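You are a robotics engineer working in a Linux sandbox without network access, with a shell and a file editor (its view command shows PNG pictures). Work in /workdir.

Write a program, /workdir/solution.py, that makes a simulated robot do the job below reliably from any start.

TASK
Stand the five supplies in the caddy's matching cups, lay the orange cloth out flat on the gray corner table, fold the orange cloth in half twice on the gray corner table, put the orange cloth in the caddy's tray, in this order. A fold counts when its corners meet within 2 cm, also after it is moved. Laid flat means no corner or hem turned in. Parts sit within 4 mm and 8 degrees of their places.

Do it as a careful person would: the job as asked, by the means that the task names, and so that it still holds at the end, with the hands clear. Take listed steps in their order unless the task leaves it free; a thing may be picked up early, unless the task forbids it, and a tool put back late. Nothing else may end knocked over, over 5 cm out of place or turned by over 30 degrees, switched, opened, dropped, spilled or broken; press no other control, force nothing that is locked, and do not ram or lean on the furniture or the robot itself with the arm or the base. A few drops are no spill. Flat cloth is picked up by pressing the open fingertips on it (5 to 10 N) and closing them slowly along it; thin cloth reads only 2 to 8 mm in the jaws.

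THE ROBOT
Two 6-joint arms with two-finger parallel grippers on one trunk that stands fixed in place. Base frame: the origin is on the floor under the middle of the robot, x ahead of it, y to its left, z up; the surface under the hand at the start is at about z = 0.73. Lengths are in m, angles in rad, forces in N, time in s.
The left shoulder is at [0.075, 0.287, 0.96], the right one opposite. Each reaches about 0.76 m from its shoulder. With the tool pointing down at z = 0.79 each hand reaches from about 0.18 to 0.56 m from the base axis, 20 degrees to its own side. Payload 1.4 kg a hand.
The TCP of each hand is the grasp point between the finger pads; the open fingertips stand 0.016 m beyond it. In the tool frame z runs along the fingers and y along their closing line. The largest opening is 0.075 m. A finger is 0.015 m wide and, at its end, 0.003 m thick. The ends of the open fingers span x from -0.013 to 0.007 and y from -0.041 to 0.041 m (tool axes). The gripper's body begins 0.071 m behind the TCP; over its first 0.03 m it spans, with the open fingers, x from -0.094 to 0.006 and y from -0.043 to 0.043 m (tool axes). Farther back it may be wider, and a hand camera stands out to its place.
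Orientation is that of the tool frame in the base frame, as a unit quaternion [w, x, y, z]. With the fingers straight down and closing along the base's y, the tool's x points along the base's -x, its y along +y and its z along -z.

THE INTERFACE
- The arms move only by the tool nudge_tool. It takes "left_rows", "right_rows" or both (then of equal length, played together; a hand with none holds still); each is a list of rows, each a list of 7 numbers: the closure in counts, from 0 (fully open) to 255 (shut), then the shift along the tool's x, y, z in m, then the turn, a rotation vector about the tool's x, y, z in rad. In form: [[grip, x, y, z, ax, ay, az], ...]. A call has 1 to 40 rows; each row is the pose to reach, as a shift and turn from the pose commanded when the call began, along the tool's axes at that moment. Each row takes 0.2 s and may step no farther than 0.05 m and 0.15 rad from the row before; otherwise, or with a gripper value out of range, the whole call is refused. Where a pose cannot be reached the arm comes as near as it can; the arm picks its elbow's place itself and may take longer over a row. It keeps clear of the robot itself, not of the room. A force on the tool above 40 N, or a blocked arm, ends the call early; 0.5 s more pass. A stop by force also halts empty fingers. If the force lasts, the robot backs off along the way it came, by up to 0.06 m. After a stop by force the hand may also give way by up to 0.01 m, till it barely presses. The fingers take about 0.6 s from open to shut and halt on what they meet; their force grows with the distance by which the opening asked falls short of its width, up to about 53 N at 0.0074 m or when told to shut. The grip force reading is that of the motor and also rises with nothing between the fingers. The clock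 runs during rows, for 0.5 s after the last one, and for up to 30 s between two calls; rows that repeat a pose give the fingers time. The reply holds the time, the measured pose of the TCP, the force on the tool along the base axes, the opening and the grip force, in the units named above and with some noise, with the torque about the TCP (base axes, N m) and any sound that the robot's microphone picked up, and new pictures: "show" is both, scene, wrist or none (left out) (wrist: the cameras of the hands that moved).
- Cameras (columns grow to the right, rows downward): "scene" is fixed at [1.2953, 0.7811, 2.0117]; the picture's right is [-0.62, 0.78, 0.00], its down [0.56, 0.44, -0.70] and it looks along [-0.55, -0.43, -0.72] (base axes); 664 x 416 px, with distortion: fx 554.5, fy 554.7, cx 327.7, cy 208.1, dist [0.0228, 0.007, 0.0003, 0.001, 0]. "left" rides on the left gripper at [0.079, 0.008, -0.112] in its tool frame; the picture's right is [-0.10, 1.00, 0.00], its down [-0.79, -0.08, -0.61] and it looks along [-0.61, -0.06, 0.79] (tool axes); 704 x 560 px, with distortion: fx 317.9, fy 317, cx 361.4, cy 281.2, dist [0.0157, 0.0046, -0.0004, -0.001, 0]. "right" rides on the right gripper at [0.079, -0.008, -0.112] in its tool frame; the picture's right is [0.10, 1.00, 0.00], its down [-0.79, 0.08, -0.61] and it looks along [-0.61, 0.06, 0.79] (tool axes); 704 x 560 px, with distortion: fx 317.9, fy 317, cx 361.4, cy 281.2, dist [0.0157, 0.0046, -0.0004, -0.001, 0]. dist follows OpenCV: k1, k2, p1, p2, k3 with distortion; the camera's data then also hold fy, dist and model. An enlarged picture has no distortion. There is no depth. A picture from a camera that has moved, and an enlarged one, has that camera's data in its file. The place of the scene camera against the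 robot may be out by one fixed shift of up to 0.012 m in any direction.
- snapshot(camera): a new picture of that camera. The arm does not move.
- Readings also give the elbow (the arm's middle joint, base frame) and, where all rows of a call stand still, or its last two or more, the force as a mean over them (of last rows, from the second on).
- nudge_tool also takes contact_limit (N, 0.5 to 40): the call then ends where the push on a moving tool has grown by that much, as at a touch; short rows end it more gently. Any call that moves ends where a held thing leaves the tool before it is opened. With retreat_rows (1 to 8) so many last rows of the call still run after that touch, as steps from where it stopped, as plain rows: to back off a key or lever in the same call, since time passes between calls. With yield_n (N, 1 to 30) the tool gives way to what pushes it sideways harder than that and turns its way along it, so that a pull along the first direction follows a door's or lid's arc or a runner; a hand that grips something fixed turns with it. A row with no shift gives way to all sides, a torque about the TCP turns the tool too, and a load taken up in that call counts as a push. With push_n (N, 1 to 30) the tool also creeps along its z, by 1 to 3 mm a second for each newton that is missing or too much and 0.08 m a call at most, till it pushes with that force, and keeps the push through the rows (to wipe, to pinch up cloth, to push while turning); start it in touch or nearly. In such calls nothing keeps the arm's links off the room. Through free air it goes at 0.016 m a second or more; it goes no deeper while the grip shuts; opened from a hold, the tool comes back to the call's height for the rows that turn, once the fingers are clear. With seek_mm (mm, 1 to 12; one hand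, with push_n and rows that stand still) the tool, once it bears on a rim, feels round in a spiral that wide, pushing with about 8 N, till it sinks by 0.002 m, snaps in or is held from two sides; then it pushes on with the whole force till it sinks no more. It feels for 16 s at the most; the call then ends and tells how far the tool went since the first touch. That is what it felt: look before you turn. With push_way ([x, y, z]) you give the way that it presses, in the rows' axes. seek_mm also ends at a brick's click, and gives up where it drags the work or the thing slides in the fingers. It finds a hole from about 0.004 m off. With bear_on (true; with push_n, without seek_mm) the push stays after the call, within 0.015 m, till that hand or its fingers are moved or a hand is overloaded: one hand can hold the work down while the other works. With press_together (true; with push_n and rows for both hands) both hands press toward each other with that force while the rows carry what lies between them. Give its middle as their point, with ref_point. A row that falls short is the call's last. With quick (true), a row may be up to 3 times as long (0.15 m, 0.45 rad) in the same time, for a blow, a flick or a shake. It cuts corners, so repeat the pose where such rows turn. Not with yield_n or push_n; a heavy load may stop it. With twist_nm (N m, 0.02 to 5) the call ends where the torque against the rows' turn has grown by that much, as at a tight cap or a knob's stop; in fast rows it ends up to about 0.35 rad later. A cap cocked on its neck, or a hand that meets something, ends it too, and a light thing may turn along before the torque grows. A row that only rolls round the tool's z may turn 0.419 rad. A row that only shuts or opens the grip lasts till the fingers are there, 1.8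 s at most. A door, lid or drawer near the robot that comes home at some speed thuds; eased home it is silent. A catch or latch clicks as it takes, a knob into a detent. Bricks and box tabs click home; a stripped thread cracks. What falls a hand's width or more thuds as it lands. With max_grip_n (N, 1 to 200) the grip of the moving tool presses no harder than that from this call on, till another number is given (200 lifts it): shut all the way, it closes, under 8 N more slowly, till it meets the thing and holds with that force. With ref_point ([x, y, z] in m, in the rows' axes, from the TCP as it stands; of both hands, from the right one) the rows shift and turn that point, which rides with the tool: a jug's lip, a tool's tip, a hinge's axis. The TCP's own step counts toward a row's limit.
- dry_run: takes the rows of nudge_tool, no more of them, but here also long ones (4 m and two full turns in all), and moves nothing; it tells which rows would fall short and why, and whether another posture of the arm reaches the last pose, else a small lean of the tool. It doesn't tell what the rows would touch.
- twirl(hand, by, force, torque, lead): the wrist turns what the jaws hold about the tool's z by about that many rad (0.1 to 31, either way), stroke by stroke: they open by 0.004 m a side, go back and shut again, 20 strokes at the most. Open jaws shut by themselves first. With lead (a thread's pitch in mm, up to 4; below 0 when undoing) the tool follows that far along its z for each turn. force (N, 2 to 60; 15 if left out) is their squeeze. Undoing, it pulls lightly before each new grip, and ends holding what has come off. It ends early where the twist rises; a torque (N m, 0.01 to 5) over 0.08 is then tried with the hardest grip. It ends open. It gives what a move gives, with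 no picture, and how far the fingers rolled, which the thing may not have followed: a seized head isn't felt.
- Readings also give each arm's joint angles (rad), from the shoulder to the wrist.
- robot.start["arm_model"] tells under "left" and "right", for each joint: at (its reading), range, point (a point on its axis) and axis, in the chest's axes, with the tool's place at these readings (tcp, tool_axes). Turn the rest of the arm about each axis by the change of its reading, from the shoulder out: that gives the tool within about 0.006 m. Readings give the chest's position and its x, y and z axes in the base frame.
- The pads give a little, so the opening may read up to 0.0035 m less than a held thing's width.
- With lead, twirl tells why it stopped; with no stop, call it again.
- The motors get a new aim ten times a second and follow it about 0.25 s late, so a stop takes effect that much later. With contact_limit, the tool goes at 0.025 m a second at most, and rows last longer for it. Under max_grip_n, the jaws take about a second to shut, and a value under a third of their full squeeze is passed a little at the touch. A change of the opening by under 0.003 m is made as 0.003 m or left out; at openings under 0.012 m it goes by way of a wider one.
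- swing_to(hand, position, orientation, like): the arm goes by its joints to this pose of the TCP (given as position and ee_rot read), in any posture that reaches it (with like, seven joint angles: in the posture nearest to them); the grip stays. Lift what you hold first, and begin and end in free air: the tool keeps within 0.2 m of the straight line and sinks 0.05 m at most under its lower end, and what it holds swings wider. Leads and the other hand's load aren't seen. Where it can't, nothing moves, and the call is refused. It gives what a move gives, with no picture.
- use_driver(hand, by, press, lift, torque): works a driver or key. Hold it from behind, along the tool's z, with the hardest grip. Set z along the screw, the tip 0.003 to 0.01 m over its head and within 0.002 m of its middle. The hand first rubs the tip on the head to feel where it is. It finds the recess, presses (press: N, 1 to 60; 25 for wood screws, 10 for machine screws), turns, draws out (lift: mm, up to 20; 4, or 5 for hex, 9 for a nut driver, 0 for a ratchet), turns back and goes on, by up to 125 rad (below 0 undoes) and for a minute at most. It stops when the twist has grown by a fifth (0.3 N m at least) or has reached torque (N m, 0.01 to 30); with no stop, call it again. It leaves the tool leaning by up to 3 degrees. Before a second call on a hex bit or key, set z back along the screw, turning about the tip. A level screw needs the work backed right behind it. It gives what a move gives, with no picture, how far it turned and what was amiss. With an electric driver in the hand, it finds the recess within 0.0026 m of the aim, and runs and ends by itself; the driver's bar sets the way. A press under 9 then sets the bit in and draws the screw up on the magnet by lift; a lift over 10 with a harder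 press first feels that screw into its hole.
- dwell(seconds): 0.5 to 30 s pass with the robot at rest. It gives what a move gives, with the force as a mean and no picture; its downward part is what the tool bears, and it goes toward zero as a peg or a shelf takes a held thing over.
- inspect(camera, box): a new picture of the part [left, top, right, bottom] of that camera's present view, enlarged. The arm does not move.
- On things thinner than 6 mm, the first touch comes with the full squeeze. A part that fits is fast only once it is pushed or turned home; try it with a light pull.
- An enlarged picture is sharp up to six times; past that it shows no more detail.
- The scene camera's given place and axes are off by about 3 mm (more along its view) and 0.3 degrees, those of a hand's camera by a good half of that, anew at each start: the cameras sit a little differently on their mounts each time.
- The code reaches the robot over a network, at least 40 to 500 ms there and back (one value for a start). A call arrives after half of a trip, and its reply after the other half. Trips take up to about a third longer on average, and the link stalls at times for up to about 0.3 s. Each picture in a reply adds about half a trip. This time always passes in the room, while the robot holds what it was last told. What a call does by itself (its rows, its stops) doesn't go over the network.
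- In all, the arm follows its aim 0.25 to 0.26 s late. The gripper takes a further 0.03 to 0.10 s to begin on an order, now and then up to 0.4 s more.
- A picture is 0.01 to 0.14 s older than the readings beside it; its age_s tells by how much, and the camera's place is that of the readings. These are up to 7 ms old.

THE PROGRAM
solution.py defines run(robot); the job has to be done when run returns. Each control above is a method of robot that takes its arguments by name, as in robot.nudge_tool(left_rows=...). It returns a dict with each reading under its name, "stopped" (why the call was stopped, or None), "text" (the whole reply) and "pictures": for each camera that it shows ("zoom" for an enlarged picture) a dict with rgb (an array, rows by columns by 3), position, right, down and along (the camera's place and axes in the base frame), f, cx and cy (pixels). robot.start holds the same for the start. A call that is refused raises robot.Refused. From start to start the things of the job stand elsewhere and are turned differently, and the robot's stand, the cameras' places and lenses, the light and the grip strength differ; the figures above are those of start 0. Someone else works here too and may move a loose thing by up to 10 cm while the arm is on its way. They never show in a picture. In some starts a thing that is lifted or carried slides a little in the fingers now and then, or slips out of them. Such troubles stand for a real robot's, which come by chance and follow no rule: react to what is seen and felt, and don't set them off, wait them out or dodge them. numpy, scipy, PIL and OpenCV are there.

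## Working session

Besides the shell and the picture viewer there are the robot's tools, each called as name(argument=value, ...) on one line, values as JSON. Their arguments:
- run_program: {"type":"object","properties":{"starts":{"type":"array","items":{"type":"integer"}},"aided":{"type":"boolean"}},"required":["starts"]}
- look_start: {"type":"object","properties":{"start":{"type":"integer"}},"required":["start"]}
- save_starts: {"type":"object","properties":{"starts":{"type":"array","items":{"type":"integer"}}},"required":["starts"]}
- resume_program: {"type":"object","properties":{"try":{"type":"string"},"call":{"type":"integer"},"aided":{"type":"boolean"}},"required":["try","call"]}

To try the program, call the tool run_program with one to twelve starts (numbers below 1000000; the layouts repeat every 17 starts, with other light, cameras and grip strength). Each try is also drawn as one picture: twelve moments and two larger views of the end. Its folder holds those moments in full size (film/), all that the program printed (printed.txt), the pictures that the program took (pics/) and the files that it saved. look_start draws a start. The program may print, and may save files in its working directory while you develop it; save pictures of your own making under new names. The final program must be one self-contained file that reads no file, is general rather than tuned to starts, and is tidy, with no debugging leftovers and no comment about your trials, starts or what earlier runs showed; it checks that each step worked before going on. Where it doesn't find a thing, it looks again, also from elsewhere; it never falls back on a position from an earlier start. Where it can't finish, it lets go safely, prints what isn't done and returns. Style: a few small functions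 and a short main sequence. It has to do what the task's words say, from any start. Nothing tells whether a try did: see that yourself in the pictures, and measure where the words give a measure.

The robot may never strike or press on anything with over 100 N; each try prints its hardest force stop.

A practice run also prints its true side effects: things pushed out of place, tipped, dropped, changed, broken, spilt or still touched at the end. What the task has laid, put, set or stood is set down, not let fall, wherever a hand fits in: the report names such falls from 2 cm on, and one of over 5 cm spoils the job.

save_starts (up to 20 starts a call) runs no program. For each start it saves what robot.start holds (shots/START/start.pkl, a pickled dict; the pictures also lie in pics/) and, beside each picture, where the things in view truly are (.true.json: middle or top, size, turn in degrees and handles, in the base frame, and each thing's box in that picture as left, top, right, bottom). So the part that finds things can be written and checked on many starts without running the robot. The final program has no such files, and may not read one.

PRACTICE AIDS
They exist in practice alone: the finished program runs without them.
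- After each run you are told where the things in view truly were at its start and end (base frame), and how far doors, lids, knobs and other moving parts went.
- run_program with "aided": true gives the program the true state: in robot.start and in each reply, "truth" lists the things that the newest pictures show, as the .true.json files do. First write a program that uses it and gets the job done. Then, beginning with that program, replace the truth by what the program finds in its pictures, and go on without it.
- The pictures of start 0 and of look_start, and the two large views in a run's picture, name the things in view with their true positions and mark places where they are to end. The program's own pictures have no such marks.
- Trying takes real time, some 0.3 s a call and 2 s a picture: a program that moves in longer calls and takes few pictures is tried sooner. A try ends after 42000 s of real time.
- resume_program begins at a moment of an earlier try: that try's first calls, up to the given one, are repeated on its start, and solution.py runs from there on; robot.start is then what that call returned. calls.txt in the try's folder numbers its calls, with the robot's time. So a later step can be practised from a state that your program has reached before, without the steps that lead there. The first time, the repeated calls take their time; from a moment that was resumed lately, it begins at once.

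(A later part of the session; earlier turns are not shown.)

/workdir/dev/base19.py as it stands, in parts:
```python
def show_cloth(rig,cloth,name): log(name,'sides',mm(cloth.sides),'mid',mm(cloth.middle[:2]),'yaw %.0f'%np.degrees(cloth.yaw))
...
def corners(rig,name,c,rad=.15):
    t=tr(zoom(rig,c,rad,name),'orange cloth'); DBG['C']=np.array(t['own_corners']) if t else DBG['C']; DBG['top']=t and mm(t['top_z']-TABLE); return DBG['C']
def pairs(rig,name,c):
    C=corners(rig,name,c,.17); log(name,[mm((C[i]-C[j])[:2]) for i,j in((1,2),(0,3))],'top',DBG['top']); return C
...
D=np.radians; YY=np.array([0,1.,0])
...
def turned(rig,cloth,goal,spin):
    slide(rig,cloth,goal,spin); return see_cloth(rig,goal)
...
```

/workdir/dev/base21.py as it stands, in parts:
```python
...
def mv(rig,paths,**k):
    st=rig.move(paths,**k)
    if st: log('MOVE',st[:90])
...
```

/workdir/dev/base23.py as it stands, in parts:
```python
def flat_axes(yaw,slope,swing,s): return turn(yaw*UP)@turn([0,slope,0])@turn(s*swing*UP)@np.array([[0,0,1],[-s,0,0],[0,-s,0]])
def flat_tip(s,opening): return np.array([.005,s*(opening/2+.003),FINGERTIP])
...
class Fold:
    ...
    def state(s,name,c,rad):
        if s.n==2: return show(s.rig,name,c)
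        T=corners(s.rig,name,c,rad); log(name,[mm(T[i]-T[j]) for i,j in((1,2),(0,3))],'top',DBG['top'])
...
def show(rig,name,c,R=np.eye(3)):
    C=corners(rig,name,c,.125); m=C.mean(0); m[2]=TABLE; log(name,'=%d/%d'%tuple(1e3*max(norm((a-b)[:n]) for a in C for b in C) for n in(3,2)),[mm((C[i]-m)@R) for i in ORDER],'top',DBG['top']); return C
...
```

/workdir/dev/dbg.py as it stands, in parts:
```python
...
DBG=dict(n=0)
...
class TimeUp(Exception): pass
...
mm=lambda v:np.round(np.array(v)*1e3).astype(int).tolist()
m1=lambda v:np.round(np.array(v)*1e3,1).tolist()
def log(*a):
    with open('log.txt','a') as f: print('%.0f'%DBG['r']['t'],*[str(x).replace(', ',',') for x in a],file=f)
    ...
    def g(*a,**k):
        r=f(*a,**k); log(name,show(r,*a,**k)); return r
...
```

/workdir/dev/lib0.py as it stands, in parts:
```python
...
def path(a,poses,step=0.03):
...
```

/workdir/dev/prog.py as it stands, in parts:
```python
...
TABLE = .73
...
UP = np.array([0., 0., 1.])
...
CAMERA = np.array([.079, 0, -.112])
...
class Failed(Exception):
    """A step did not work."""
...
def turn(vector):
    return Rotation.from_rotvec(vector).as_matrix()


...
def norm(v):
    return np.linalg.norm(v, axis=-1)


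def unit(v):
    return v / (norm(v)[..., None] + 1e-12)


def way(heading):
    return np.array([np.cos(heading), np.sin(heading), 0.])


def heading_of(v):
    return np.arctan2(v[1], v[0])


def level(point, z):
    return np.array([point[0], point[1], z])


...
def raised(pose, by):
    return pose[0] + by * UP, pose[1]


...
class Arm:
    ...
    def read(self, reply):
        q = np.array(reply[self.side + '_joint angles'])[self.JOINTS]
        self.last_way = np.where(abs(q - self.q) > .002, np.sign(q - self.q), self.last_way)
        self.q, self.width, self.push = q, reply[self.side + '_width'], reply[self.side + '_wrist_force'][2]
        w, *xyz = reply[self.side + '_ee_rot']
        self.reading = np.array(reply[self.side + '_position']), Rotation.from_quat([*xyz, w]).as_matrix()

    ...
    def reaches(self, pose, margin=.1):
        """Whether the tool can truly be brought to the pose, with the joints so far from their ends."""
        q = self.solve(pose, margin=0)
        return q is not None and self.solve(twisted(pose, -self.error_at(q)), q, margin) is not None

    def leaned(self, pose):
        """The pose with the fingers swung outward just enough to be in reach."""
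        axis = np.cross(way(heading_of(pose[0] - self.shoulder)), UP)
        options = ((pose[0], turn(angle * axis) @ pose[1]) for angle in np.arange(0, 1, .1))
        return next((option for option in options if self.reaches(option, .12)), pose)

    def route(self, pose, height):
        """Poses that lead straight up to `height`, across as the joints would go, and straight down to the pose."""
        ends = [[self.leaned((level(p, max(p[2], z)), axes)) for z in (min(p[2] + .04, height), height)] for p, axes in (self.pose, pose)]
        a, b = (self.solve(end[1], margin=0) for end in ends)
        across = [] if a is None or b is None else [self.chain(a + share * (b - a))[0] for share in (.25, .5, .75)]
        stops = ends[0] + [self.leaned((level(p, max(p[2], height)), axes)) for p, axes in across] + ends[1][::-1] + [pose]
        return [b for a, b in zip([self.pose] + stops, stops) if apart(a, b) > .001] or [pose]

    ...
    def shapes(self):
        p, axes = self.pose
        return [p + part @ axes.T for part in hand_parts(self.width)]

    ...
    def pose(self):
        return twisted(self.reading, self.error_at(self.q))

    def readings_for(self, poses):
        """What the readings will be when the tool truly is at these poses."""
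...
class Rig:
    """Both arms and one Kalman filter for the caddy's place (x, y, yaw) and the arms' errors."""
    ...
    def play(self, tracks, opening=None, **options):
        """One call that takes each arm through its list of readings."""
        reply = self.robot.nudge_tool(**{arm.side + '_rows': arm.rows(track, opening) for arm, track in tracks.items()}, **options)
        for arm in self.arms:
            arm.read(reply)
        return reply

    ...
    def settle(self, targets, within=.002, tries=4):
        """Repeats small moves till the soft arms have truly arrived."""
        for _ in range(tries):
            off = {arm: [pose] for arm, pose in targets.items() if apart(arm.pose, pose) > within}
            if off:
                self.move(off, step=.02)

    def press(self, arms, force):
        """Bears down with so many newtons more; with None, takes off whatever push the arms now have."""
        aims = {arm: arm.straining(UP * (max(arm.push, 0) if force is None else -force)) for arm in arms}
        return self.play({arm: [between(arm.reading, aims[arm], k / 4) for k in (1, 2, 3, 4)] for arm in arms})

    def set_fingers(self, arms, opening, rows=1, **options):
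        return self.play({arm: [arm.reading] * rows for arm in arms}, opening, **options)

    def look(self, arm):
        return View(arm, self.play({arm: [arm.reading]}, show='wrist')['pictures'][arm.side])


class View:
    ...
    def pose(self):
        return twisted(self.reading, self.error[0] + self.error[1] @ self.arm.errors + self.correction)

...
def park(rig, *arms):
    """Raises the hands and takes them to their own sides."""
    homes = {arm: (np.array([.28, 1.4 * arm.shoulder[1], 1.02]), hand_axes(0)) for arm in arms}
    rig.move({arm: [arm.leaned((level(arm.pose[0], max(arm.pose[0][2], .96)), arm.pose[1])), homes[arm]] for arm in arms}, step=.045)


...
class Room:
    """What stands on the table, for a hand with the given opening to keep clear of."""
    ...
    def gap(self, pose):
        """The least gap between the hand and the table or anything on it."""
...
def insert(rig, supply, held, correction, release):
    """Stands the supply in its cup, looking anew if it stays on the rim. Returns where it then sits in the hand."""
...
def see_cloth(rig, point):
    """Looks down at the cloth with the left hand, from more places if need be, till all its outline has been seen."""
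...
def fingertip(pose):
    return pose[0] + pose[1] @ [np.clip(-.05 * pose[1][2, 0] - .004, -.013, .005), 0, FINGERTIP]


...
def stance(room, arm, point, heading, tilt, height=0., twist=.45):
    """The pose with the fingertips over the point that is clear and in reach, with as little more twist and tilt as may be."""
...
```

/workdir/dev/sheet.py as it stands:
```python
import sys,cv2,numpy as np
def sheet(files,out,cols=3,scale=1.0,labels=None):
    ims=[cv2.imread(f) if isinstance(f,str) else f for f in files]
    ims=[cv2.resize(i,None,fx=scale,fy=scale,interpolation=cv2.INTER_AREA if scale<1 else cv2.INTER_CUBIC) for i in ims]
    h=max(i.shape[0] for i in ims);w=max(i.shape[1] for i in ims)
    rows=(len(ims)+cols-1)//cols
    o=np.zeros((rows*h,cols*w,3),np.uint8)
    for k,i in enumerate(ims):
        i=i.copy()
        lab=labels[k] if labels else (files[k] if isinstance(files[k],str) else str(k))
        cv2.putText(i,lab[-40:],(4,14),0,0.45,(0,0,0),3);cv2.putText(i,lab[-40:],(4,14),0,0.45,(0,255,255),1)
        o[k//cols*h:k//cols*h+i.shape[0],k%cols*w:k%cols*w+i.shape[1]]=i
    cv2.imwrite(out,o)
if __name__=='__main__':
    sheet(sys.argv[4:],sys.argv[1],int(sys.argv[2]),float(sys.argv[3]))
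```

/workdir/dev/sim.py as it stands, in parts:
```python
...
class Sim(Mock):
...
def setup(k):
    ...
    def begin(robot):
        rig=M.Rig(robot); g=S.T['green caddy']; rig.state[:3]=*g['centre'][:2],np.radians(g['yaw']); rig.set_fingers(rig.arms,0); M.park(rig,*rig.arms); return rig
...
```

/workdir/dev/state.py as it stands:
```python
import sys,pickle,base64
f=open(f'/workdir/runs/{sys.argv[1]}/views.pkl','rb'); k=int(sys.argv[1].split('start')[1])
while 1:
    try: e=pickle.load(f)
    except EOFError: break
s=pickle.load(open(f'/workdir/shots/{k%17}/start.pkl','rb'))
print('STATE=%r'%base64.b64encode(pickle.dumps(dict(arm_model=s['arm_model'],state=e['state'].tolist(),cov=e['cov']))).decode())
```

```bash
cd /workdir
cat > dev/base24.py <<'E'
def tip(arm,s): return arm.pose[0]+arm.pose[1]@flat_tip(s,arm.width)
def jaw(point,h,axes,s,w=.003): return level(point,TABLE+h)-axes@flat_tip(s,w),axes
def feasible(room,arm,pose):
    x,_,z=(pose[0]+np.array([CAMERA,[0,0,-.15]])@pose[1].T).T
    return ((x>.2)|(z>.89)).all() and room.gap(raised(pose,.006))>0 and arm.reaches(pose,.05)
def first(room,arm,poses,name):
    for n,p in enumerate(poses):
        if feasible(room,arm,p):
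            if n: DBG.setdefault('alt',[]).append((name,n))
            return p
    log('no pose',arm.side,name); raise Failed(name)
def snap(rig,name,c,rad=.11,hands=(0,1)):
    for i in hands: rig.look((rig.right,rig.left)[i])
    return corners(rig,name,c,rad)
def shut(rig,arm,s,axes=None,rise=.006):
    p=tip(arm,s); ax=arm.pose[1] if axes is None else axes; W=np.linspace(arm.opening,.016,6)[1:]
    rig.play({arm:arm.readings_for([jaw(p,p[2]-TABLE+rise*(k+1)/5,ax,s,w) for k,w in enumerate(W)])},.016); r=rig.set_fingers([arm],0,1,max_grip_n=25); rig.set_fingers([arm],0,2,max_grip_n=200)
    if r['stopped']: log('STOP',r['stopped'][:60])
def scoop(rig,nose,heading,slope,depth,reach,opening=.05):
    """right fingertip rests before the nose; the left hand slides the cloth onto it along heading"""
    R,L=rig.right,rig.left; room=Room(rig,opening); v=way(heading); gap=.012; R.opening=opening; L.opening=.03; h=min(heading,D(80))
    at=lambda d,z:first(room,R,(jaw(nose+d*v,z,flat_axes(h-dh,slope+ds,0,1),1,opening) for ds in(0,.06,.12,.2) for dh in(0,.1,.2)),'scoop')
    spot=nose+reach*v+.008*np.cross(UP,v); pin=lambda d,z:stance(room,L,spot-d*v,heading+np.pi,.5,z,.3)
    mv(rig,{R:R.route(at(-.03,.05),TABLE+.17)},step=.045); rig.look(R); rig.settle({R:at(-gap,.008)},.003,3); mv(rig,{R:[at(-gap,0)]},step=.004); rig.press([R],2.5); t=tip(R,1)
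    mv(rig,{L:L.route(pin(0,.03),TABLE+.15)},step=.045); rig.settle({L:pin(0,.008)},.004,2); mv(rig,{L:[pin(0,0)]},step=.004); C0=snap(rig,'rest',nose)
    pressing=dict(push_n=4,push_way=(-UP@L.pose[1]).tolist()); rig.play({L:[L.reading]*4},**pressing); f=fingertip(L.pose); far=depth+(nose-t)@v
    mv(rig,{L:[(L.pose[0]-far*v,L.pose[1])]},step=.006,**pressing); C=snap(rig,'slid',nose); Rm=turn((heading-np.pi/2)*UP)
    log(' scoop rest',mm((t-level(nose,TABLE))@Rm),round(R.push),'left went',mm((fingertip(L.pose)-f)@Rm),'tip',mm((tip(R,1)-t)@Rm),'corners',[mm((c-b)@Rm)[:2] for c,b in zip(C,C0)])
    rig.press([R],-2.5); shut(rig,R,1); mv(rig,{L:[raised(L.pose,.02),(L.pose[0]+.03*v+.05*UP,L.pose[1])]},step=.02); snap(rig,'shut',nose); log(' shut',m1(R.width),mm((tip(R,1)-t)@Rm))
def near_pair(C,p): return C[np.argsort(norm(C-p))[:2]]
class Flip:
    def __init__(s,rig,cloth,slope,deep,inset):
        s.rig,s.room=rig,Room(rig,.02); s.R,s.L=rig.right,rig.left; C=cloth.corners; s.yaw=heading_of(C[1]-C[0]+C[2]-C[3]); s.inset=inset
        scoop(rig,C[0]+inset*way(s.yaw),s.yaw+np.pi/2,slope,deep,.11); s.ax=s.R.pose[1]
    def left(s,p,z,slope,swing,w=.003,yaw=None):
        return first(Room(s.rig,w+.002),s.L,(jaw(p,z,flat_axes(s.yaw if yaw is None else yaw,slope+ds,swing-dw,-1),-1,w) for ds in np.arange(0,.7,.06) for dw in(0,.1,.2)),'left')
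    def enter(s,lift,drag,off,depth,side,low,opening=.06):
        rig,R,L=s.rig,s.R,s.L; p=tip(R,1); up=jaw(p-drag*way(s.yaw+np.pi/2),lift,s.ax,1); mv(rig,{R:[up]},step=.01); rig.settle({R:up},.003,2); p=tip(R,1)
        L.opening=opening; u=way(s.yaw); v=np.cross(UP,u); mv(rig,{L:[s.left(p-.06*u+.1*v,.1,D(70),D(40),opening),s.left(p-.065*u+.06*v,.04,D(48),D(40),opening)]},step=.04)
        C=snap(rig,'tunnel',p); A=near_pair(C,p).mean(0); B=near_pair(C,p+.3*u).mean(0); s.yaw=heading_of(B-A); u=way(s.yaw); v=np.cross(UP,u); s.Rm=turn(s.yaw*UP); log(' tunnel',mm(p-[0,0,TABLE]),'yaw %.0f'%np.degrees(s.yaw),'A',[mm((a-p)@s.Rm) for a in near_pair(C,p)])
        edge=p+((A-p)@u)*u+off*v; at=lambda d,z=low:s.left(edge+d*u,z,D(40),D(42),opening)
        mv(rig,{L:[at(-.015,.02)]},step=.015); rig.settle({L:at(-.015)},.002,4); snap(rig,'before',p,hands=(1,)); t0=tip(L,-1)
        mv(rig,{L:[at(depth-.004)]},step=.006); C=snap(rig,'in',p); log(' in',mm((t0-level(edge,TABLE))@s.Rm),mm((tip(L,-1)-level(edge,TABLE))@s.Rm),round(L.push),'A',[mm((a-A)@s.Rm) for a in near_pair(C,p)])
        goal=A+depth*u-side*v; mv(rig,{L:[s.left(edge+depth*u+t*(goal-edge-depth*u),low+.002,D(40),D(42-20*t),opening) for t in(.5,1)]},step=.008)
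        C=snap(rig,'traced',p+.06*v); log(' traced',mm((tip(L,-1)-level(goal,TABLE))@s.Rm),round(L.push),'A',[mm((a-tip(L,-1))@s.Rm) for a in near_pair(C,p)])
        shut(rig,L,-1,rise=.012); C=snap(rig,'clamped',p+.06*v); log(' clamped',m1(L.width),'A',[mm((a-tip(L,-1))@s.Rm) for a in near_pair(C,p)],'R',mm((tip(R,1)-tip(L,-1))@s.Rm),DBG.pop('alt',''))
    def both(s,p,z,pitch,roll,slope,yaw):
        du,dv=s.rel; u=way(yaw); v=np.cross(UP,u); a=pitch-D(20); d=du*(np.cos(a)*u-np.sin(a)*UP) if roll<3 else -du*u; q=p+d+dv*v; zr=max(z+d[2],.022)
        right=first(s.room,s.R,(jaw(q,zr,flat_axes(D(80)-dh,slope+ds,0,1)@turn(roll*UP),1) for ds in np.arange(0,.5,.07) for dh in(0,.1,.2)),'right')
        return right,s.left(p,z,pitch,D(22),yaw=yaw)
    def move(s,stops,**k): mv(s.rig,dict(zip((s.R,s.L),map(list,zip(*stops)))),**k)
    def flip(s,apex,pitch,short,low):
        rig,R,L=s.rig,s.R,s.L; p=tip(L,-1); d=(tip(R,1)-p)@s.Rm; s.rel=d[0],-norm(d[1:])+.002; X=lambda x:np.array([x,.30,TABLE])
        s.move([s.both(p-[.02,0,0],.06,D(55),D(25),D(33),s.yaw),s.both(X(.31),apex-.02,D(70),D(45),D(28),0),s.both(X(.26),apex-.015,D(82),D(60),D(25),0),s.both(X(.26),apex-.015,D(82),D(60),D(25),0),s.both(X(.325),apex,D(90),D(95),D(25),0)],step=.02)
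        C=snap(rig,'apex',X(.39)-[0,.05,0],.15); B=near_pair(C,X(.6)).mean(0); p=tip(L,-1); T=near_pair(C,p); log(' apex',mm(p-[0,0,TABLE]),'B',mm(B[:2]),'T',[mm(t-p) for t in T],m1([R.width,L.width]),DBG.pop('alt',''))
        T=T.mean(0)-p; flap=norm(T[[0,2]]); end=lambda B:level(B,TABLE)-[flap+short,T[1],0]; e=end(B)
        s.move([s.both(e-[.07,0,0],.085,pitch,D(135),D(32),0),s.both(e-[.03,0,0],.05,pitch,D(165),D(42),0)],step=.015)
        C=snap(rig,'late',B-[.05,.05,0]); B2=C[np.argsort(C[:,2])[:2]].mean(0); e=end(B2); log(' late','B',mm((B2-B)[:2]),'flap',mm(flap),'T',[mm(t-tip(L,-1)) for t in C[np.argsort(C[:,2])[2:]]])
        s.move([s.both(e-[.004,0,0],low+.01,pitch,np.pi,D(48),0)],step=.01); rig.settle(dict(zip((R,L),s.both(e,low,pitch,np.pi,D(48),0))),.003,3)
        C=snap(rig,'down',B-[.05,.05,0]); B3=C[np.argsort(C[:,2])[:2]].mean(0); log(' down','B',mm((B3-B)[:2]),'tip',mm(tip(L,-1)-B3),'T',[mm(t-B3) for t in C[np.argsort(C[:,2])[2:]]],DBG.pop('alt','')); s.B=B3
    def let_go(s,wide,out):
        rig,R,L=s.rig,s.R,s.L; p,ax=tip(R,-1),R.pose[1]; at=lambda d,w:jaw(p-d*level(ax[:,2],0),p[2]-TABLE+d*.3,ax,-1,w)
        rig.play({R:R.readings_for([at(0,wide*k/3) for k in(1,2,3)])},wide); mv(rig,{R:[at(out,wide)]},step=.007); C=snap(rig,'rightout',s.B-[.05,.05,0]); mv(rig,{R:[R.leaned(raised(R.pose,.1))]},step=.04)
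        p,ax=tip(L,-1),L.pose[1]; rig.play({L:L.readings_for([jaw(p,p[2]-TABLE,ax,-1,w) for w in np.linspace(.01,.06,6)])},.06); show(rig,'opened',s.B-[.05,.05,0]); rig.look(L)
        mv(rig,{L:[raised(L.pose,.03),L.leaned(raised(L.pose,.1))]},step=.02); park(rig,R,L); show(rig,'fold2',s.B-[.07,.07,0])
def stage(rig,cloth,goal=np.array([.535,.29,TABLE]),yaw=-.12):
    spin=np.pi/2+yaw-cloth.yaw; arm=-.079*way(cloth.yaw+np.pi/2); cloth=turned(rig,cloth,cloth.middle-arm+turn(spin*UP)@arm,np.pi/2+yaw); show_cloth(rig,cloth,'turned')
    if cloth.sides[0]<cloth.sides[1]: raise Failed('not turned')
    if not(abs(cloth.yaw-yaw)<.12 and (abs(cloth.middle-goal)[:2]<[.015,.025]).all()): cloth=turned(rig,cloth,goal,yaw); show_cloth(rig,cloth,'turned')
    pairs(rig,'strip',goal); return cloth
def resumed(robot):
    import base64
    d=pickle.loads(base64.b64decode(STATE)); r=robot.start; DBG['r']=r; robot.start=dict(r,arm_model=d['arm_model']); robot.start.pop('pictures',None)
    rig=Rig(robot); rig.state[:]=d['state']; rig.cov=d['cov']
    for s in rig.supplies: s.done=True
    for a in rig.arms: a.opening=a.width
    return rig
E
cat > dev/exp24.py <<'E'
def run(robot):
    DBG['cap']=330
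    try:
        rig=resumed(robot); cloth=see_cloth(rig,[.45,.22]); show_cloth(rig,cloth,'one'); cloth=stage(rig,cloth)
        f=Flip(rig,cloth,D(38),.03,.04); f.enter(.04,.008,.028,.027,.02,.004); f.flip(.1,D(97),.002,.016); f.let_go(.022,.04)
    except (TimeUp,Failed) as e: print('ended',repr(e))
E
cat > dev/b.sh <<'E'
# usage: sh dev/b.sh STATE_RUN FILES...
cd /workdir; sh dev/mk.sh; S=$1; shift; cat dev/prog.py dev/dbg.py dev/sup.py dev/base19.py dev/base21.py dev/base23.py > solution.py; [ $S != - ] && python dev/state.py $S >> solution.py; for f in "$@"; do cat dev/$f.py >> solution.py; done; python dev/lint.py solution.py
E
sh dev/b.sh 032_start144 base24 exp24; sed -n 78,86p runs/032_start144/calls.txt
cat > dev/x19.py <<'E'
import sys; sys.path.insert(0,'/workdir/dev')
from sim import *
from scipy.optimize import linprog
from scipy.spatial import ConvexHull
def depth(A,B):
    E=np.r_[ConvexHull(A).equations,ConvexHull(B).equations]; r=linprog([0,0,0,1],A_ub=np.c_[E[:,:3],-np.ones(len(E))],b_ub=-E[:,3],bounds=[(None,None)]*4); return 2*r.x[3]
for k in map(int,sys.argv[1:]):
    M,S=setup(k); G=[]; Z=.732; mv=M.mv
    def m(rig,paths,**kw):
        for i in range(len(list(paths.values())[0])):
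            mv(rig,{a:[p[i]] for a,p in paths.items()},**kw); a,b=[x.shapes() for x in rig.arms]
            if M.norm(rig.left.pose[0]-rig.right.pose[0])<.25: G.append((*min((round(1e3*depth(p,q)),i,j) for i,p in enumerate(a) for j,q in enumerate(b)),round(S.r["t"])))
    M.mv=m
    def c(rig,name,c,rad=0):
        M.DBG['top']=0; A,B=S.poly[np.argsort(S.poly[:,1])[2:]]
        if A[0]>B[0]: A,B=B,A
        if name in('apex','late','down'): A=M.tip(rig.left,-1)+[0,.02,.025]; B=np.array([.48,.32,Z])
        return np.array([A,A,B,B])
    M.corners=c
    def resumed(robot):
        rig=M.begin(robot); S.poly=np.array([[.385,.075,Z],[.53,.075,Z],[.53,.375,Z],[.385,.375,Z]])
        for s in rig.supplies: s.done=True
        return rig
    M.resumed=resumed; sc=M.scoop
    def scoop(*a): sc(*a); S.poly[:,1]-=.042
    M.scoop=scoop
    M.run(S); L=open('log.txt').read().split('\n'); print(k%17,round(S.r['t']),L[-2].split()[1],S.short[:2],[g for g in G if g[0]<10],[l for l in L if 'no ' in l or 'MOVE' in l],flush=True)
    if len(sys.argv)==2: print(*L,sep='\n')
E
python dev/x19.py 8
```

```text
78 120.0 s nudge_tool
79 122.0 s nudge_tool
80 123.6 s nudge_tool
81 127.8 s nudge_tool
82 127.8 s inspect
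83 128.0 s dry_run
84 131.6 s nudge_tool
85 132.3 s nudge_tool
86 132.6 s dry_run
8 116 fold2 [] [] []
10 one sides [140,300,144,302] mid [459,225] yaw 0
32 turned sides [302,143,300,143] mid [538,295] yaw -7
32 strip [[-298,36],[-298,36]] top 0
60  scoop rest [0,-12,0] 0 left went [0,-41,0] tip [0,0,0] corners [[0,0],[0,0],[0,0],[0,0]]
67  shut 2.0 [-2,5,11]
72  tunnel [416,223,41] yaw -7 A [[-33,117,-39],[-33,117,-39]]
78  in [-15,0,4] [23,1,4] -1 A [[0,0,0],[0,0,0]]
82  traced [0,0,6] -1 A [[-27,20,-4],[-27,20,-4]]
87  clamped 2.0 A [[-32,20,-22],[-32,20,-22]] R [2,-97,17] [('left',5),('left',2)]
94  apex [326,301,100] B [480,320] T [[0,20,25],[0,20,25]] [2.0,2.0] 
99  late B [0,0] flap 25 T [[0,20,25],[0,20,25]]
102  down B [0,0] tip [-27,-20,14] T [[-27,0,39],[-27,0,39]] 
109 opened =300/300 [[149,-18,2],[-149,18,2],[-149,18,2],[149,-18,2]] top 0
116 fold2 =300/300 [[149,-18,2],[-149,18,2],[-149,18,2],[149,-18,2]] top 0
```

resume_program(try="032_start144", call=81, aided=true)

```text
start 144: the program ran to its end; ended at 271 s after 113 calls; force stops 1, the hardest at 40 N; side effects: none; picture: runs/033_start144/film.png
truly, at the start (base frame, m): green caddy middle [0.349, -0.195, 0.742], turned -96.0 degrees; alcohol bottle middle [0.386, -0.565, 0.783], turned 32.0 degrees; glue stick middle [0.22, -0.447, 0.778], turned -90.0 degrees; grease jar middle [0.182, -0.56, 0.758], turned 28.0 degrees; needle tube middle [0.295, -0.487, 0.773], turned -90.0 degrees; oil bottle middle [0.295, -0.611, 0.74], turned 4.0 degrees; orange cloth middle [0.526, 0.305, 0.73], its own corners [[0.389, 0.48, 0.731], [0.354, 0.179, 0.731], [0.655, 0.138, 0.731], [0.662, 0.41, 0.674]], 100% lying open; gray corner table top [0.42, -0.191, 0.73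], turned -90.0 degrees; caddy's tray top [0.315, -0.191, 0.734], turned -96.0 degrees; supplies board middle [0.295, -0.487, 0.736], turned -90.0 degrees; teal t-shirt middle [0.493, -0.696, 0.772], its own corners (two of the hem, then the upper outer ends) [[0.398, -0.706, 0.732], [0.515, -0.683, 0.731], [0.399, -0.77, 0.74], [0.417, -0.633, 0.733]], the middle of its top edge [0.577, -0.749, 0.74], 11% lying open
truly, at the end (base frame, m): green caddy middle [0.349, -0.195, 0.742], turned -96.0 degrees; alcohol bottle middle [0.386, -0.565, 0.783], turned 32.0 degrees; glue stick middle [0.22, -0.447, 0.778], turned -90.0 degrees; grease jar middle [0.182, -0.56, 0.758], turned 28.0 degrees; needle tube middle [0.295, -0.487, 0.773], turned -90.0 degrees; oil bottle middle [0.295, -0.611, 0.74], turned 4.0 degrees; orange cloth middle [0.438, 0.25, 0.735], its own corners [[0.519, 0.326, 0.733], [0.514, 0.306, 0.731], [0.51, 0.313, 0.732], [0.52, 0.314, 0.731]], 28% lying open; gray corner table top [0.42, -0.191, 0.73], turned -90.0 degrees; caddy's tray top [0.315, -0.191, 0.734], turned -96.0 degrees; supplies board middle [0.295, -0.487, 0.736], turned -90.0 degrees; teal t-shirt middle [0.493, -0.696, 0.772], its own corners (two of the hem, then the upper outer ends) [[0.398, -0.706, 0.732], [0.515, -0.683, 0.731], [0.399, -0.77, 0.74], [0.417, -0.633, 0.733]], the middle of its top edge [0.577, -0.749, 0.74], 11% lying open
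```

```bash
cd /workdir; cat runs/033_start144/log.txt runs/033_start144/printed.txt; ls runs/033_start144/z*; python dev/sheet.py dev/s1.png 3 .75 runs/033_start144/z*.jpg
```

```text
136 one sides [150,304,150,294] mid [457,224] yaw -1
161 turned sides [311,158,290,153] mid [576,292] yaw -14
180 turned sides [313,156,300,151] mid [563,291] yaw -8
180 strip [[4,-10],[-2,5]] top 16
207  scoop rest [0,-9,4] 8 left went [5,-27,0] tip [0,0,0] corners [[3,-27],[-4,2],[-5,1],[3,-28]]
216  shut 2.3 [0,6,7]
222  tunnel [438,224,39] yaw -2 A [[-38,122,-34],[-39,131,-38]]
229 MOVE stopped in row 5 (left hand): the force on the tool passed its limit at 40 N (the readings
230  in [-10,0,4] [-7,0,4] 0 A [[0,-5,2],[0,4,-2]]
233 MOVE fell short
235  traced [-12,-34,4] 4 A [[-13,50,4],[-14,60,-2]]
240  clamped 2.7 A [[-12,22,18],[-13,35,15]] R [5,-103,14] [('left',2),('left',2)]
247  apex [326,300,97] B [500,328] T [[10,24,26],[7,36,26]] [2.3,2.3] 
252  late B [3,-1] flap 27 T [[12,34,25],[14,22,25]]
256  down B [8,-2] tip [-32,-31,15] T [[-19,-13,39],[-19,1,40]] 
264 opened =20/20 [[4,-1,1],[3,11,3],[-2,-9,1],[-6,-2,2]] top 23
270 fold2 =20/20 [[4,-1,1],[3,11,3],[-2,-9,1],[-6,-2,2]] top 23
runs/033_start144/z01_strip.jpg
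runs/033_start144/z02_rest.jpg
runs/033_start144/z03_slid.jpg
runs/033_start144/z04_shut.jpg
runs/033_start144/z05_tunnel.jpg
runs/033_start144/z06_before.jpg
runs/033_start144/z07_in.jpg
runs/033_start144/z08_traced.jpg
runs/033_start144/z09_clamped.jpg
runs/033_start144/z10_apex.jpg
runs/033_start144/z11_late.jpg
runs/033_start144/z12_down.jpg
runs/033_start144/z13_rightout.jpg
runs/033_start144/z14_opened.jpg
runs/033_start144/z15_fold2.jpg
```

View /workdir/dev/s1.png

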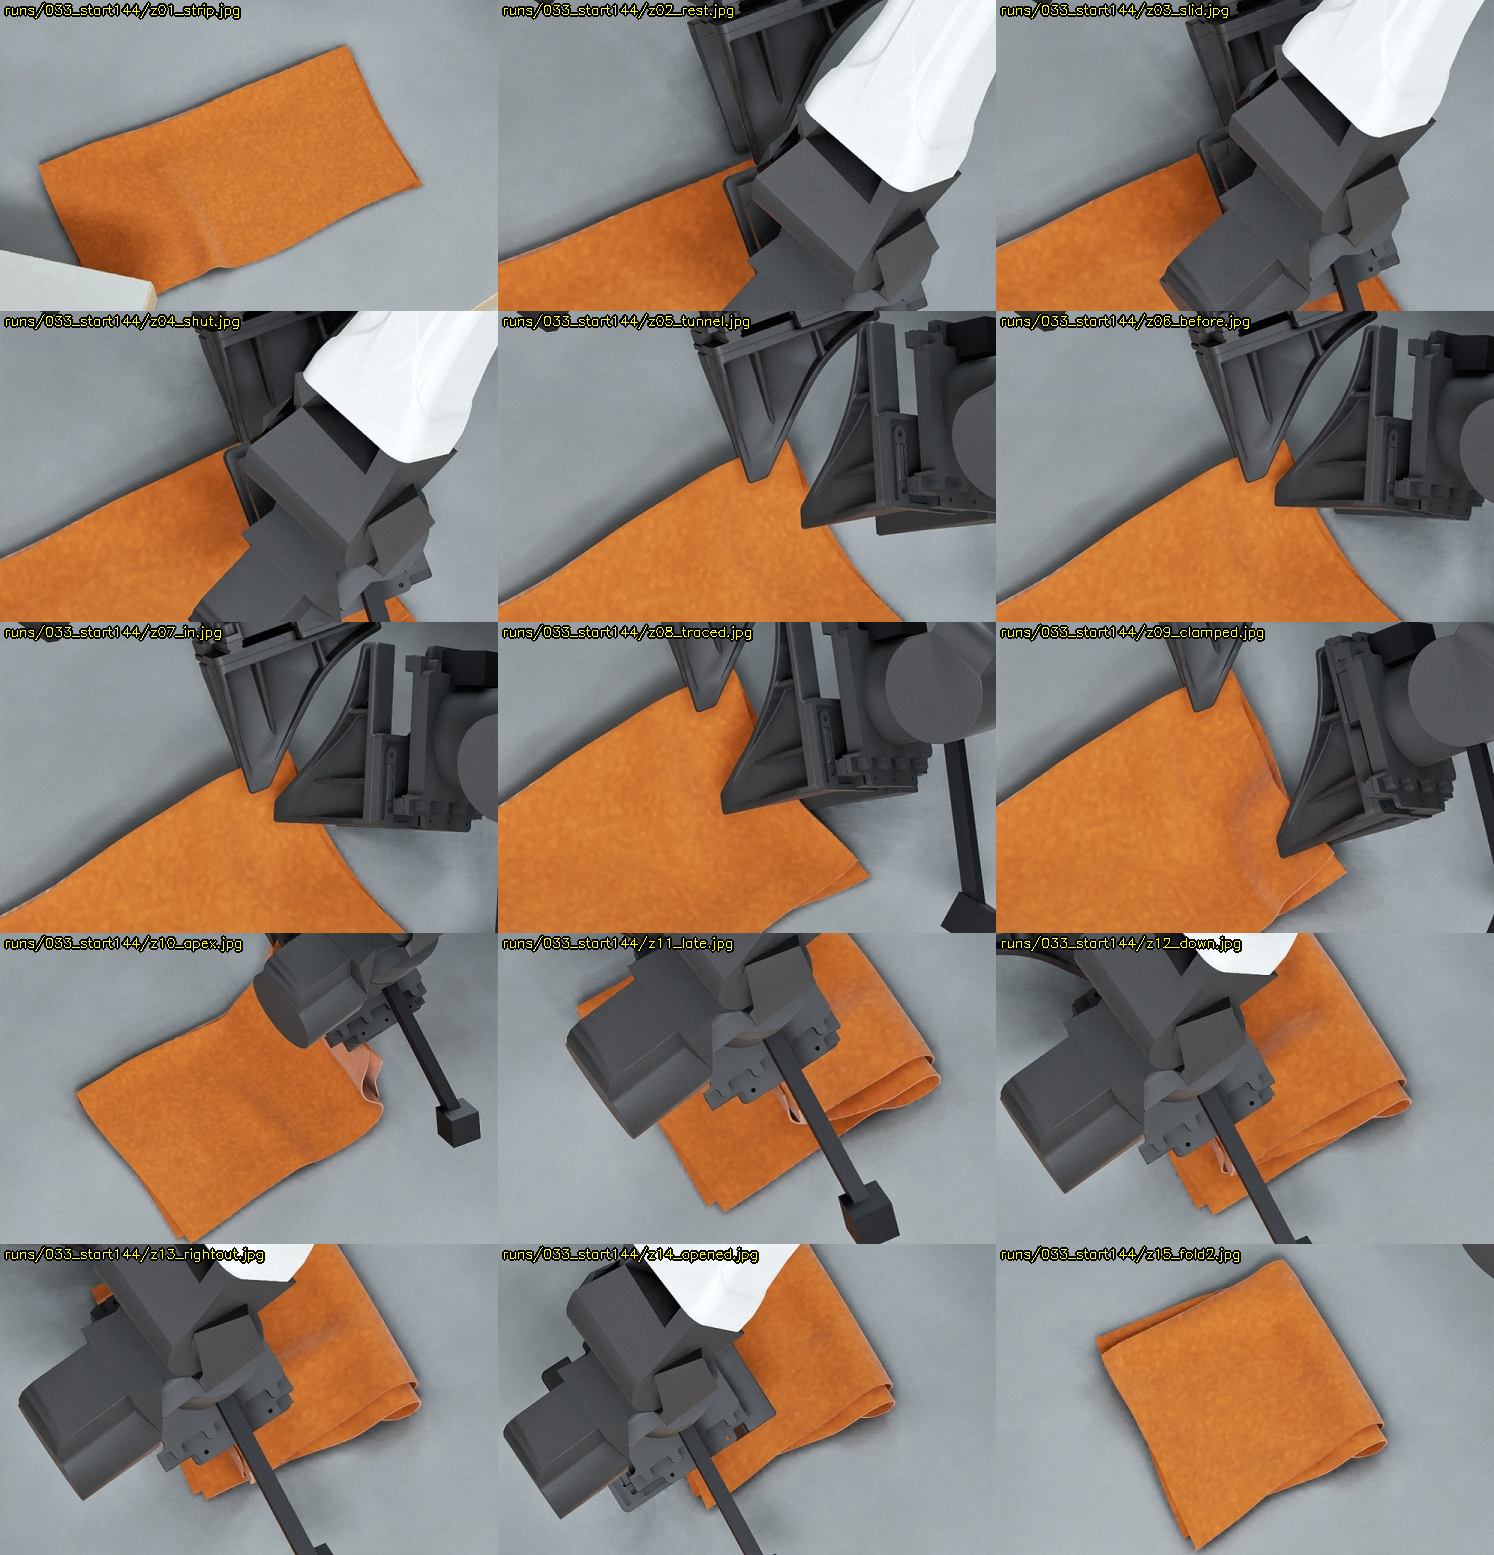

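```bash
cd /workdir
python - <<'E'
s=open('dev/base24.py').read()
a=s.index('def scoop('); b=s.index('def near_pair')
s=s[:a]+'''def scoop(rig,nose,heading,slope,depth,reach,s,opening=.05):
    """right fingertip rests before the nose; the left hand slides the cloth onto it along heading"""
    R,L=rig.right,rig.left; room=Room(rig,opening); v=way(heading); gap=.012; R.opening=opening; L.opening=.03; h=min(heading,D(80)) if s>0 else heading
    at=lambda d,z:first(room,R,(jaw(nose+d*v,z,flat_axes(h-dh,slope+ds,0,s),s,opening) for ds in(0,.06,.12,.2) for dh in(0,.1,.2)),'scoop')
    spot=nose+reach*v+s*.009*np.cross(UP,v); pin=lambda d,z:stance(room,L,spot-d*v,heading+np.pi,.5,z,.3)
    mv(rig,{R:R.route(at(-.03,.05),TABLE+.17)},step=.045); rig.look(R); rig.settle({R:at(-gap,.012)},.003,3); mv(rig,{R:[at(-gap,0)]},step=.004); rig.press([R],2); t=tip(R,s)
    mv(rig,{L:L.route(pin(0,.03),TABLE+.15)},step=.045); rig.settle({L:pin(0,.012)},.004,2); mv(rig,{L:[pin(0,.002)]},step=.004); C0=snap(rig,'rest',nose,hands=(0,))
    pressing=dict(push_n=DBG.get('push',4),push_way=(-UP@L.pose[1]).tolist()); rig.play({L:[L.reading]*4},**pressing); f=fingertip(L.pose); far=depth+(nose-t)@v; went=[]
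    for _ in range(3):
        left=far+(fingertip(L.pose)-f)@v; went.append(mm(far-left))
        if left<.004: break
        mv(rig,{L:[(L.pose[0]-(left+.009)*v,L.pose[1])]},step=.006,**pressing)
    C=snap(rig,'slid',nose,hands=(0,)); Rm=turn((heading-np.pi/2)*UP)
    log(' scoop rest',mm((t-level(nose,TABLE))@Rm),round(R.push),'left went',went,mm((fingertip(L.pose)-f)@Rm),'tip',mm((tip(R,s)-t)@Rm),'corners',[mm((c-b)@Rm)[:2] for c,b in zip(C,C0)])
    rig.press([R],-2); shut(rig,R,s); mv(rig,{L:[raised(L.pose,.02),(L.pose[0]+.03*v+.05*UP,L.pose[1])]},step=.02); snap(rig,'shut',nose); log(' shut',m1(R.width),mm((tip(R,s)-t)@Rm),DBG.pop('alt',''))
'''+s[b:]
s=s.replace("slope,deep,.11); s.ax","slope,deep,.11,1); s.ax")
s+='''
class Carry:
    def __init__(s,rig,cloth,depth,along=0):
        s.rig,s.R,s.depth,s.along=rig,rig.right,depth,along; C=cloth.corners; u=unit(C[1]-C[0]+C[2]-C[3]); s.h=heading_of(u)+np.pi/2; v=way(s.h)
        P=cloth.points; mid=level(cloth.middle,TABLE); near=P[abs((P-mid)@u-along)<.02]; nose=mid+(along-.009)*u+((near-mid)@v).min()*v; s.half=(mid-nose)@v; log(' packet',mm(cloth.sides),mm(nose[:2]),mm(s.half))
        scoop(rig,nose,s.h,D(40),depth,.125,-1); s.room=Room(rig,.02); park(rig,rig.left)
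    def at(s,p,z,h,slope): return first(s.room,s.R,(jaw(p,z,flat_axes(h+dh,slope+ds,0,-1),-1) for ds in np.arange(0,.7,.07) for dh in(0,.08,-.08)),'carry')
    def go(s,stops,name,**k):
        mv(s.rig,{s.R:stops},**k); s.rig.settle({s.R:stops[-1]},.005,1); s.rig.look(s.R); p=tip(s.R,-1); show(s.rig,name,p+.04*way(s.h)); log('  tip',mm(p-[0,0,TABLE]),DBG.pop('alt',''))
    def to_tray(s,height,slope,steep):
        rig=s.rig; o,a=rig.caddy; s.c=c=o+a@[0,-.035,0]; v=-a[:,0]; h=heading_of(v); u=a[:,1]; end=c+(s.along-.009)*u-(s.half-s.depth)*v; p=tip(s.R,-1); gate=end+.19*v
        s.go([s.at(p,height,s.h,slope)],'lifted',step=.012)
        s.go([s.at((p+gate)/2,height,(s.h+h)/2,slope),s.at(gate,height,h,slope)],'gate',step=.02); s.h=h
        s.go([s.at(end+.09*v,height,h,slope)],'wall',step=.015)
        s.go([s.at(end+.03*v,height*.7,h,slope),s.at(end,.014,h,steep)],'in',step=.012)
    def let_go(s,wide):
        rig,R=s.rig,s.R; p,ax=tip(R,-1),R.pose[1]; at=lambda d,w,up=0:jaw(p-d*way(s.h),p[2]-TABLE+up,ax,-1,w)
        rig.play({R:R.readings_for([at(0,wide*k/4) for k in(1,2,3,4)])},wide); show(rig,'opened',s.c); mv(rig,{R:[at(s.depth*.6,wide,.004),at(s.depth+.008,wide,.014)]},step=.006); show(rig,'out',s.c)
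        mv(rig,{R:[at(s.depth+.012,wide,.04),R.leaned(at(s.depth+.012,wide,.15))]},step=.02); park(rig,R); C=show(rig,'tray',s.c); o,a=rig.caddy; log(' K',mm((C.mean(0)-s.c)@a))
'''
open('dev/base24.py','w').write(s)
E
cat > dev/exp25.py <<'E'
def run(robot):
    DBG['cap']=400
    try:
        rig=resumed(robot); cloth=see_cloth(rig,[.44,.25]); show(rig,'packet',cloth.middle); c=Carry(rig,cloth,.042); c.to_tray(.05,D(35),D(45)); c.let_go(.04)
    except (TimeUp,Failed) as e: print('ended',repr(e))
E
sh dev/b.sh 032_start144 base24 exp25; tail -3 runs/033_start144/calls.txt
```

```text
192 266.4 s nudge_tool
193 270.4 s nudge_tool
194 270.5 s inspect
```

resume_program(try="033_start144", call=192, aided=true)

```text
start 144: the program ran to its end; ended at 333 s after 55 calls; force stops 1, the hardest at 40 N; side effects: none; picture: runs/034_start144/film.png
truly, at the start (base frame, m): green caddy middle [0.349, -0.195, 0.742], turned -96.0 degrees; alcohol bottle middle [0.386, -0.565, 0.783], turned 32.0 degrees; glue stick middle [0.22, -0.447, 0.778], turned -90.0 degrees; grease jar middle [0.182, -0.56, 0.758], turned 28.0 degrees; needle tube middle [0.295, -0.487, 0.773], turned -90.0 degrees; oil bottle middle [0.295, -0.611, 0.74], turned 4.0 degrees; orange cloth middle [0.526, 0.305, 0.73], its own corners [[0.389, 0.48, 0.731], [0.354, 0.179, 0.731], [0.655, 0.138, 0.731], [0.662, 0.41, 0.674]], 100% lying open; gray corner table top [0.42, -0.191, 0.73], turned -90.0 degrees; caddy's tray top [0.315, -0.191, 0.734], turned -96.0 degrees; supplies board middle [0.295, -0.487, 0.736], turned -90.0 degrees; teal t-shirt middle [0.493, -0.696, 0.772], its own corners (two of the hem, then the upper outer ends) [[0.398, -0.706, 0.732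], [0.515, -0.683, 0.731], [0.399, -0.77, 0.74], [0.417, -0.633, 0.733]], the middle of its top edge [0.577, -0.749, 0.74], 11% lying open
truly, at the end (base frame, m): green caddy middle [0.349, -0.195, 0.742], turned -96.0 degrees; alcohol bottle middle [0.386, -0.565, 0.783], turned 32.0 degrees; glue stick middle [0.22, -0.447, 0.778], turned -90.0 degrees; grease jar middle [0.182, -0.56, 0.758], turned 28.0 degrees; needle tube middle [0.295, -0.487, 0.773], turned -90.0 degrees; oil bottle middle [0.295, -0.611, 0.74], turned 4.0 degrees; orange cloth middle [0.329, -0.174, 0.739], its own corners [[0.41, -0.101, 0.737], [0.402, -0.106, 0.735], [0.4, -0.106, 0.737], [0.412, -0.114, 0.735]], 27% lying open; gray corner table top [0.42, -0.191, 0.73], turned -90.0 degrees; caddy's tray top [0.315, -0.191, 0.734], turned -96.0 degrees; supplies board middle [0.295, -0.487, 0.736], turned -90.0 degrees; teal t-shirt middle [0.493, -0.696, 0.772], its own corners (two of the hem, then the upper outer ends) [[0.398, -0.706, 0.732], [0.515, -0.683, 0.731], [0.399, -0.77, 0.74], [0.417, -0.633, 0.733]], the middle of its top edge [0.577, -0.749, 0.74], 11% lying open
```

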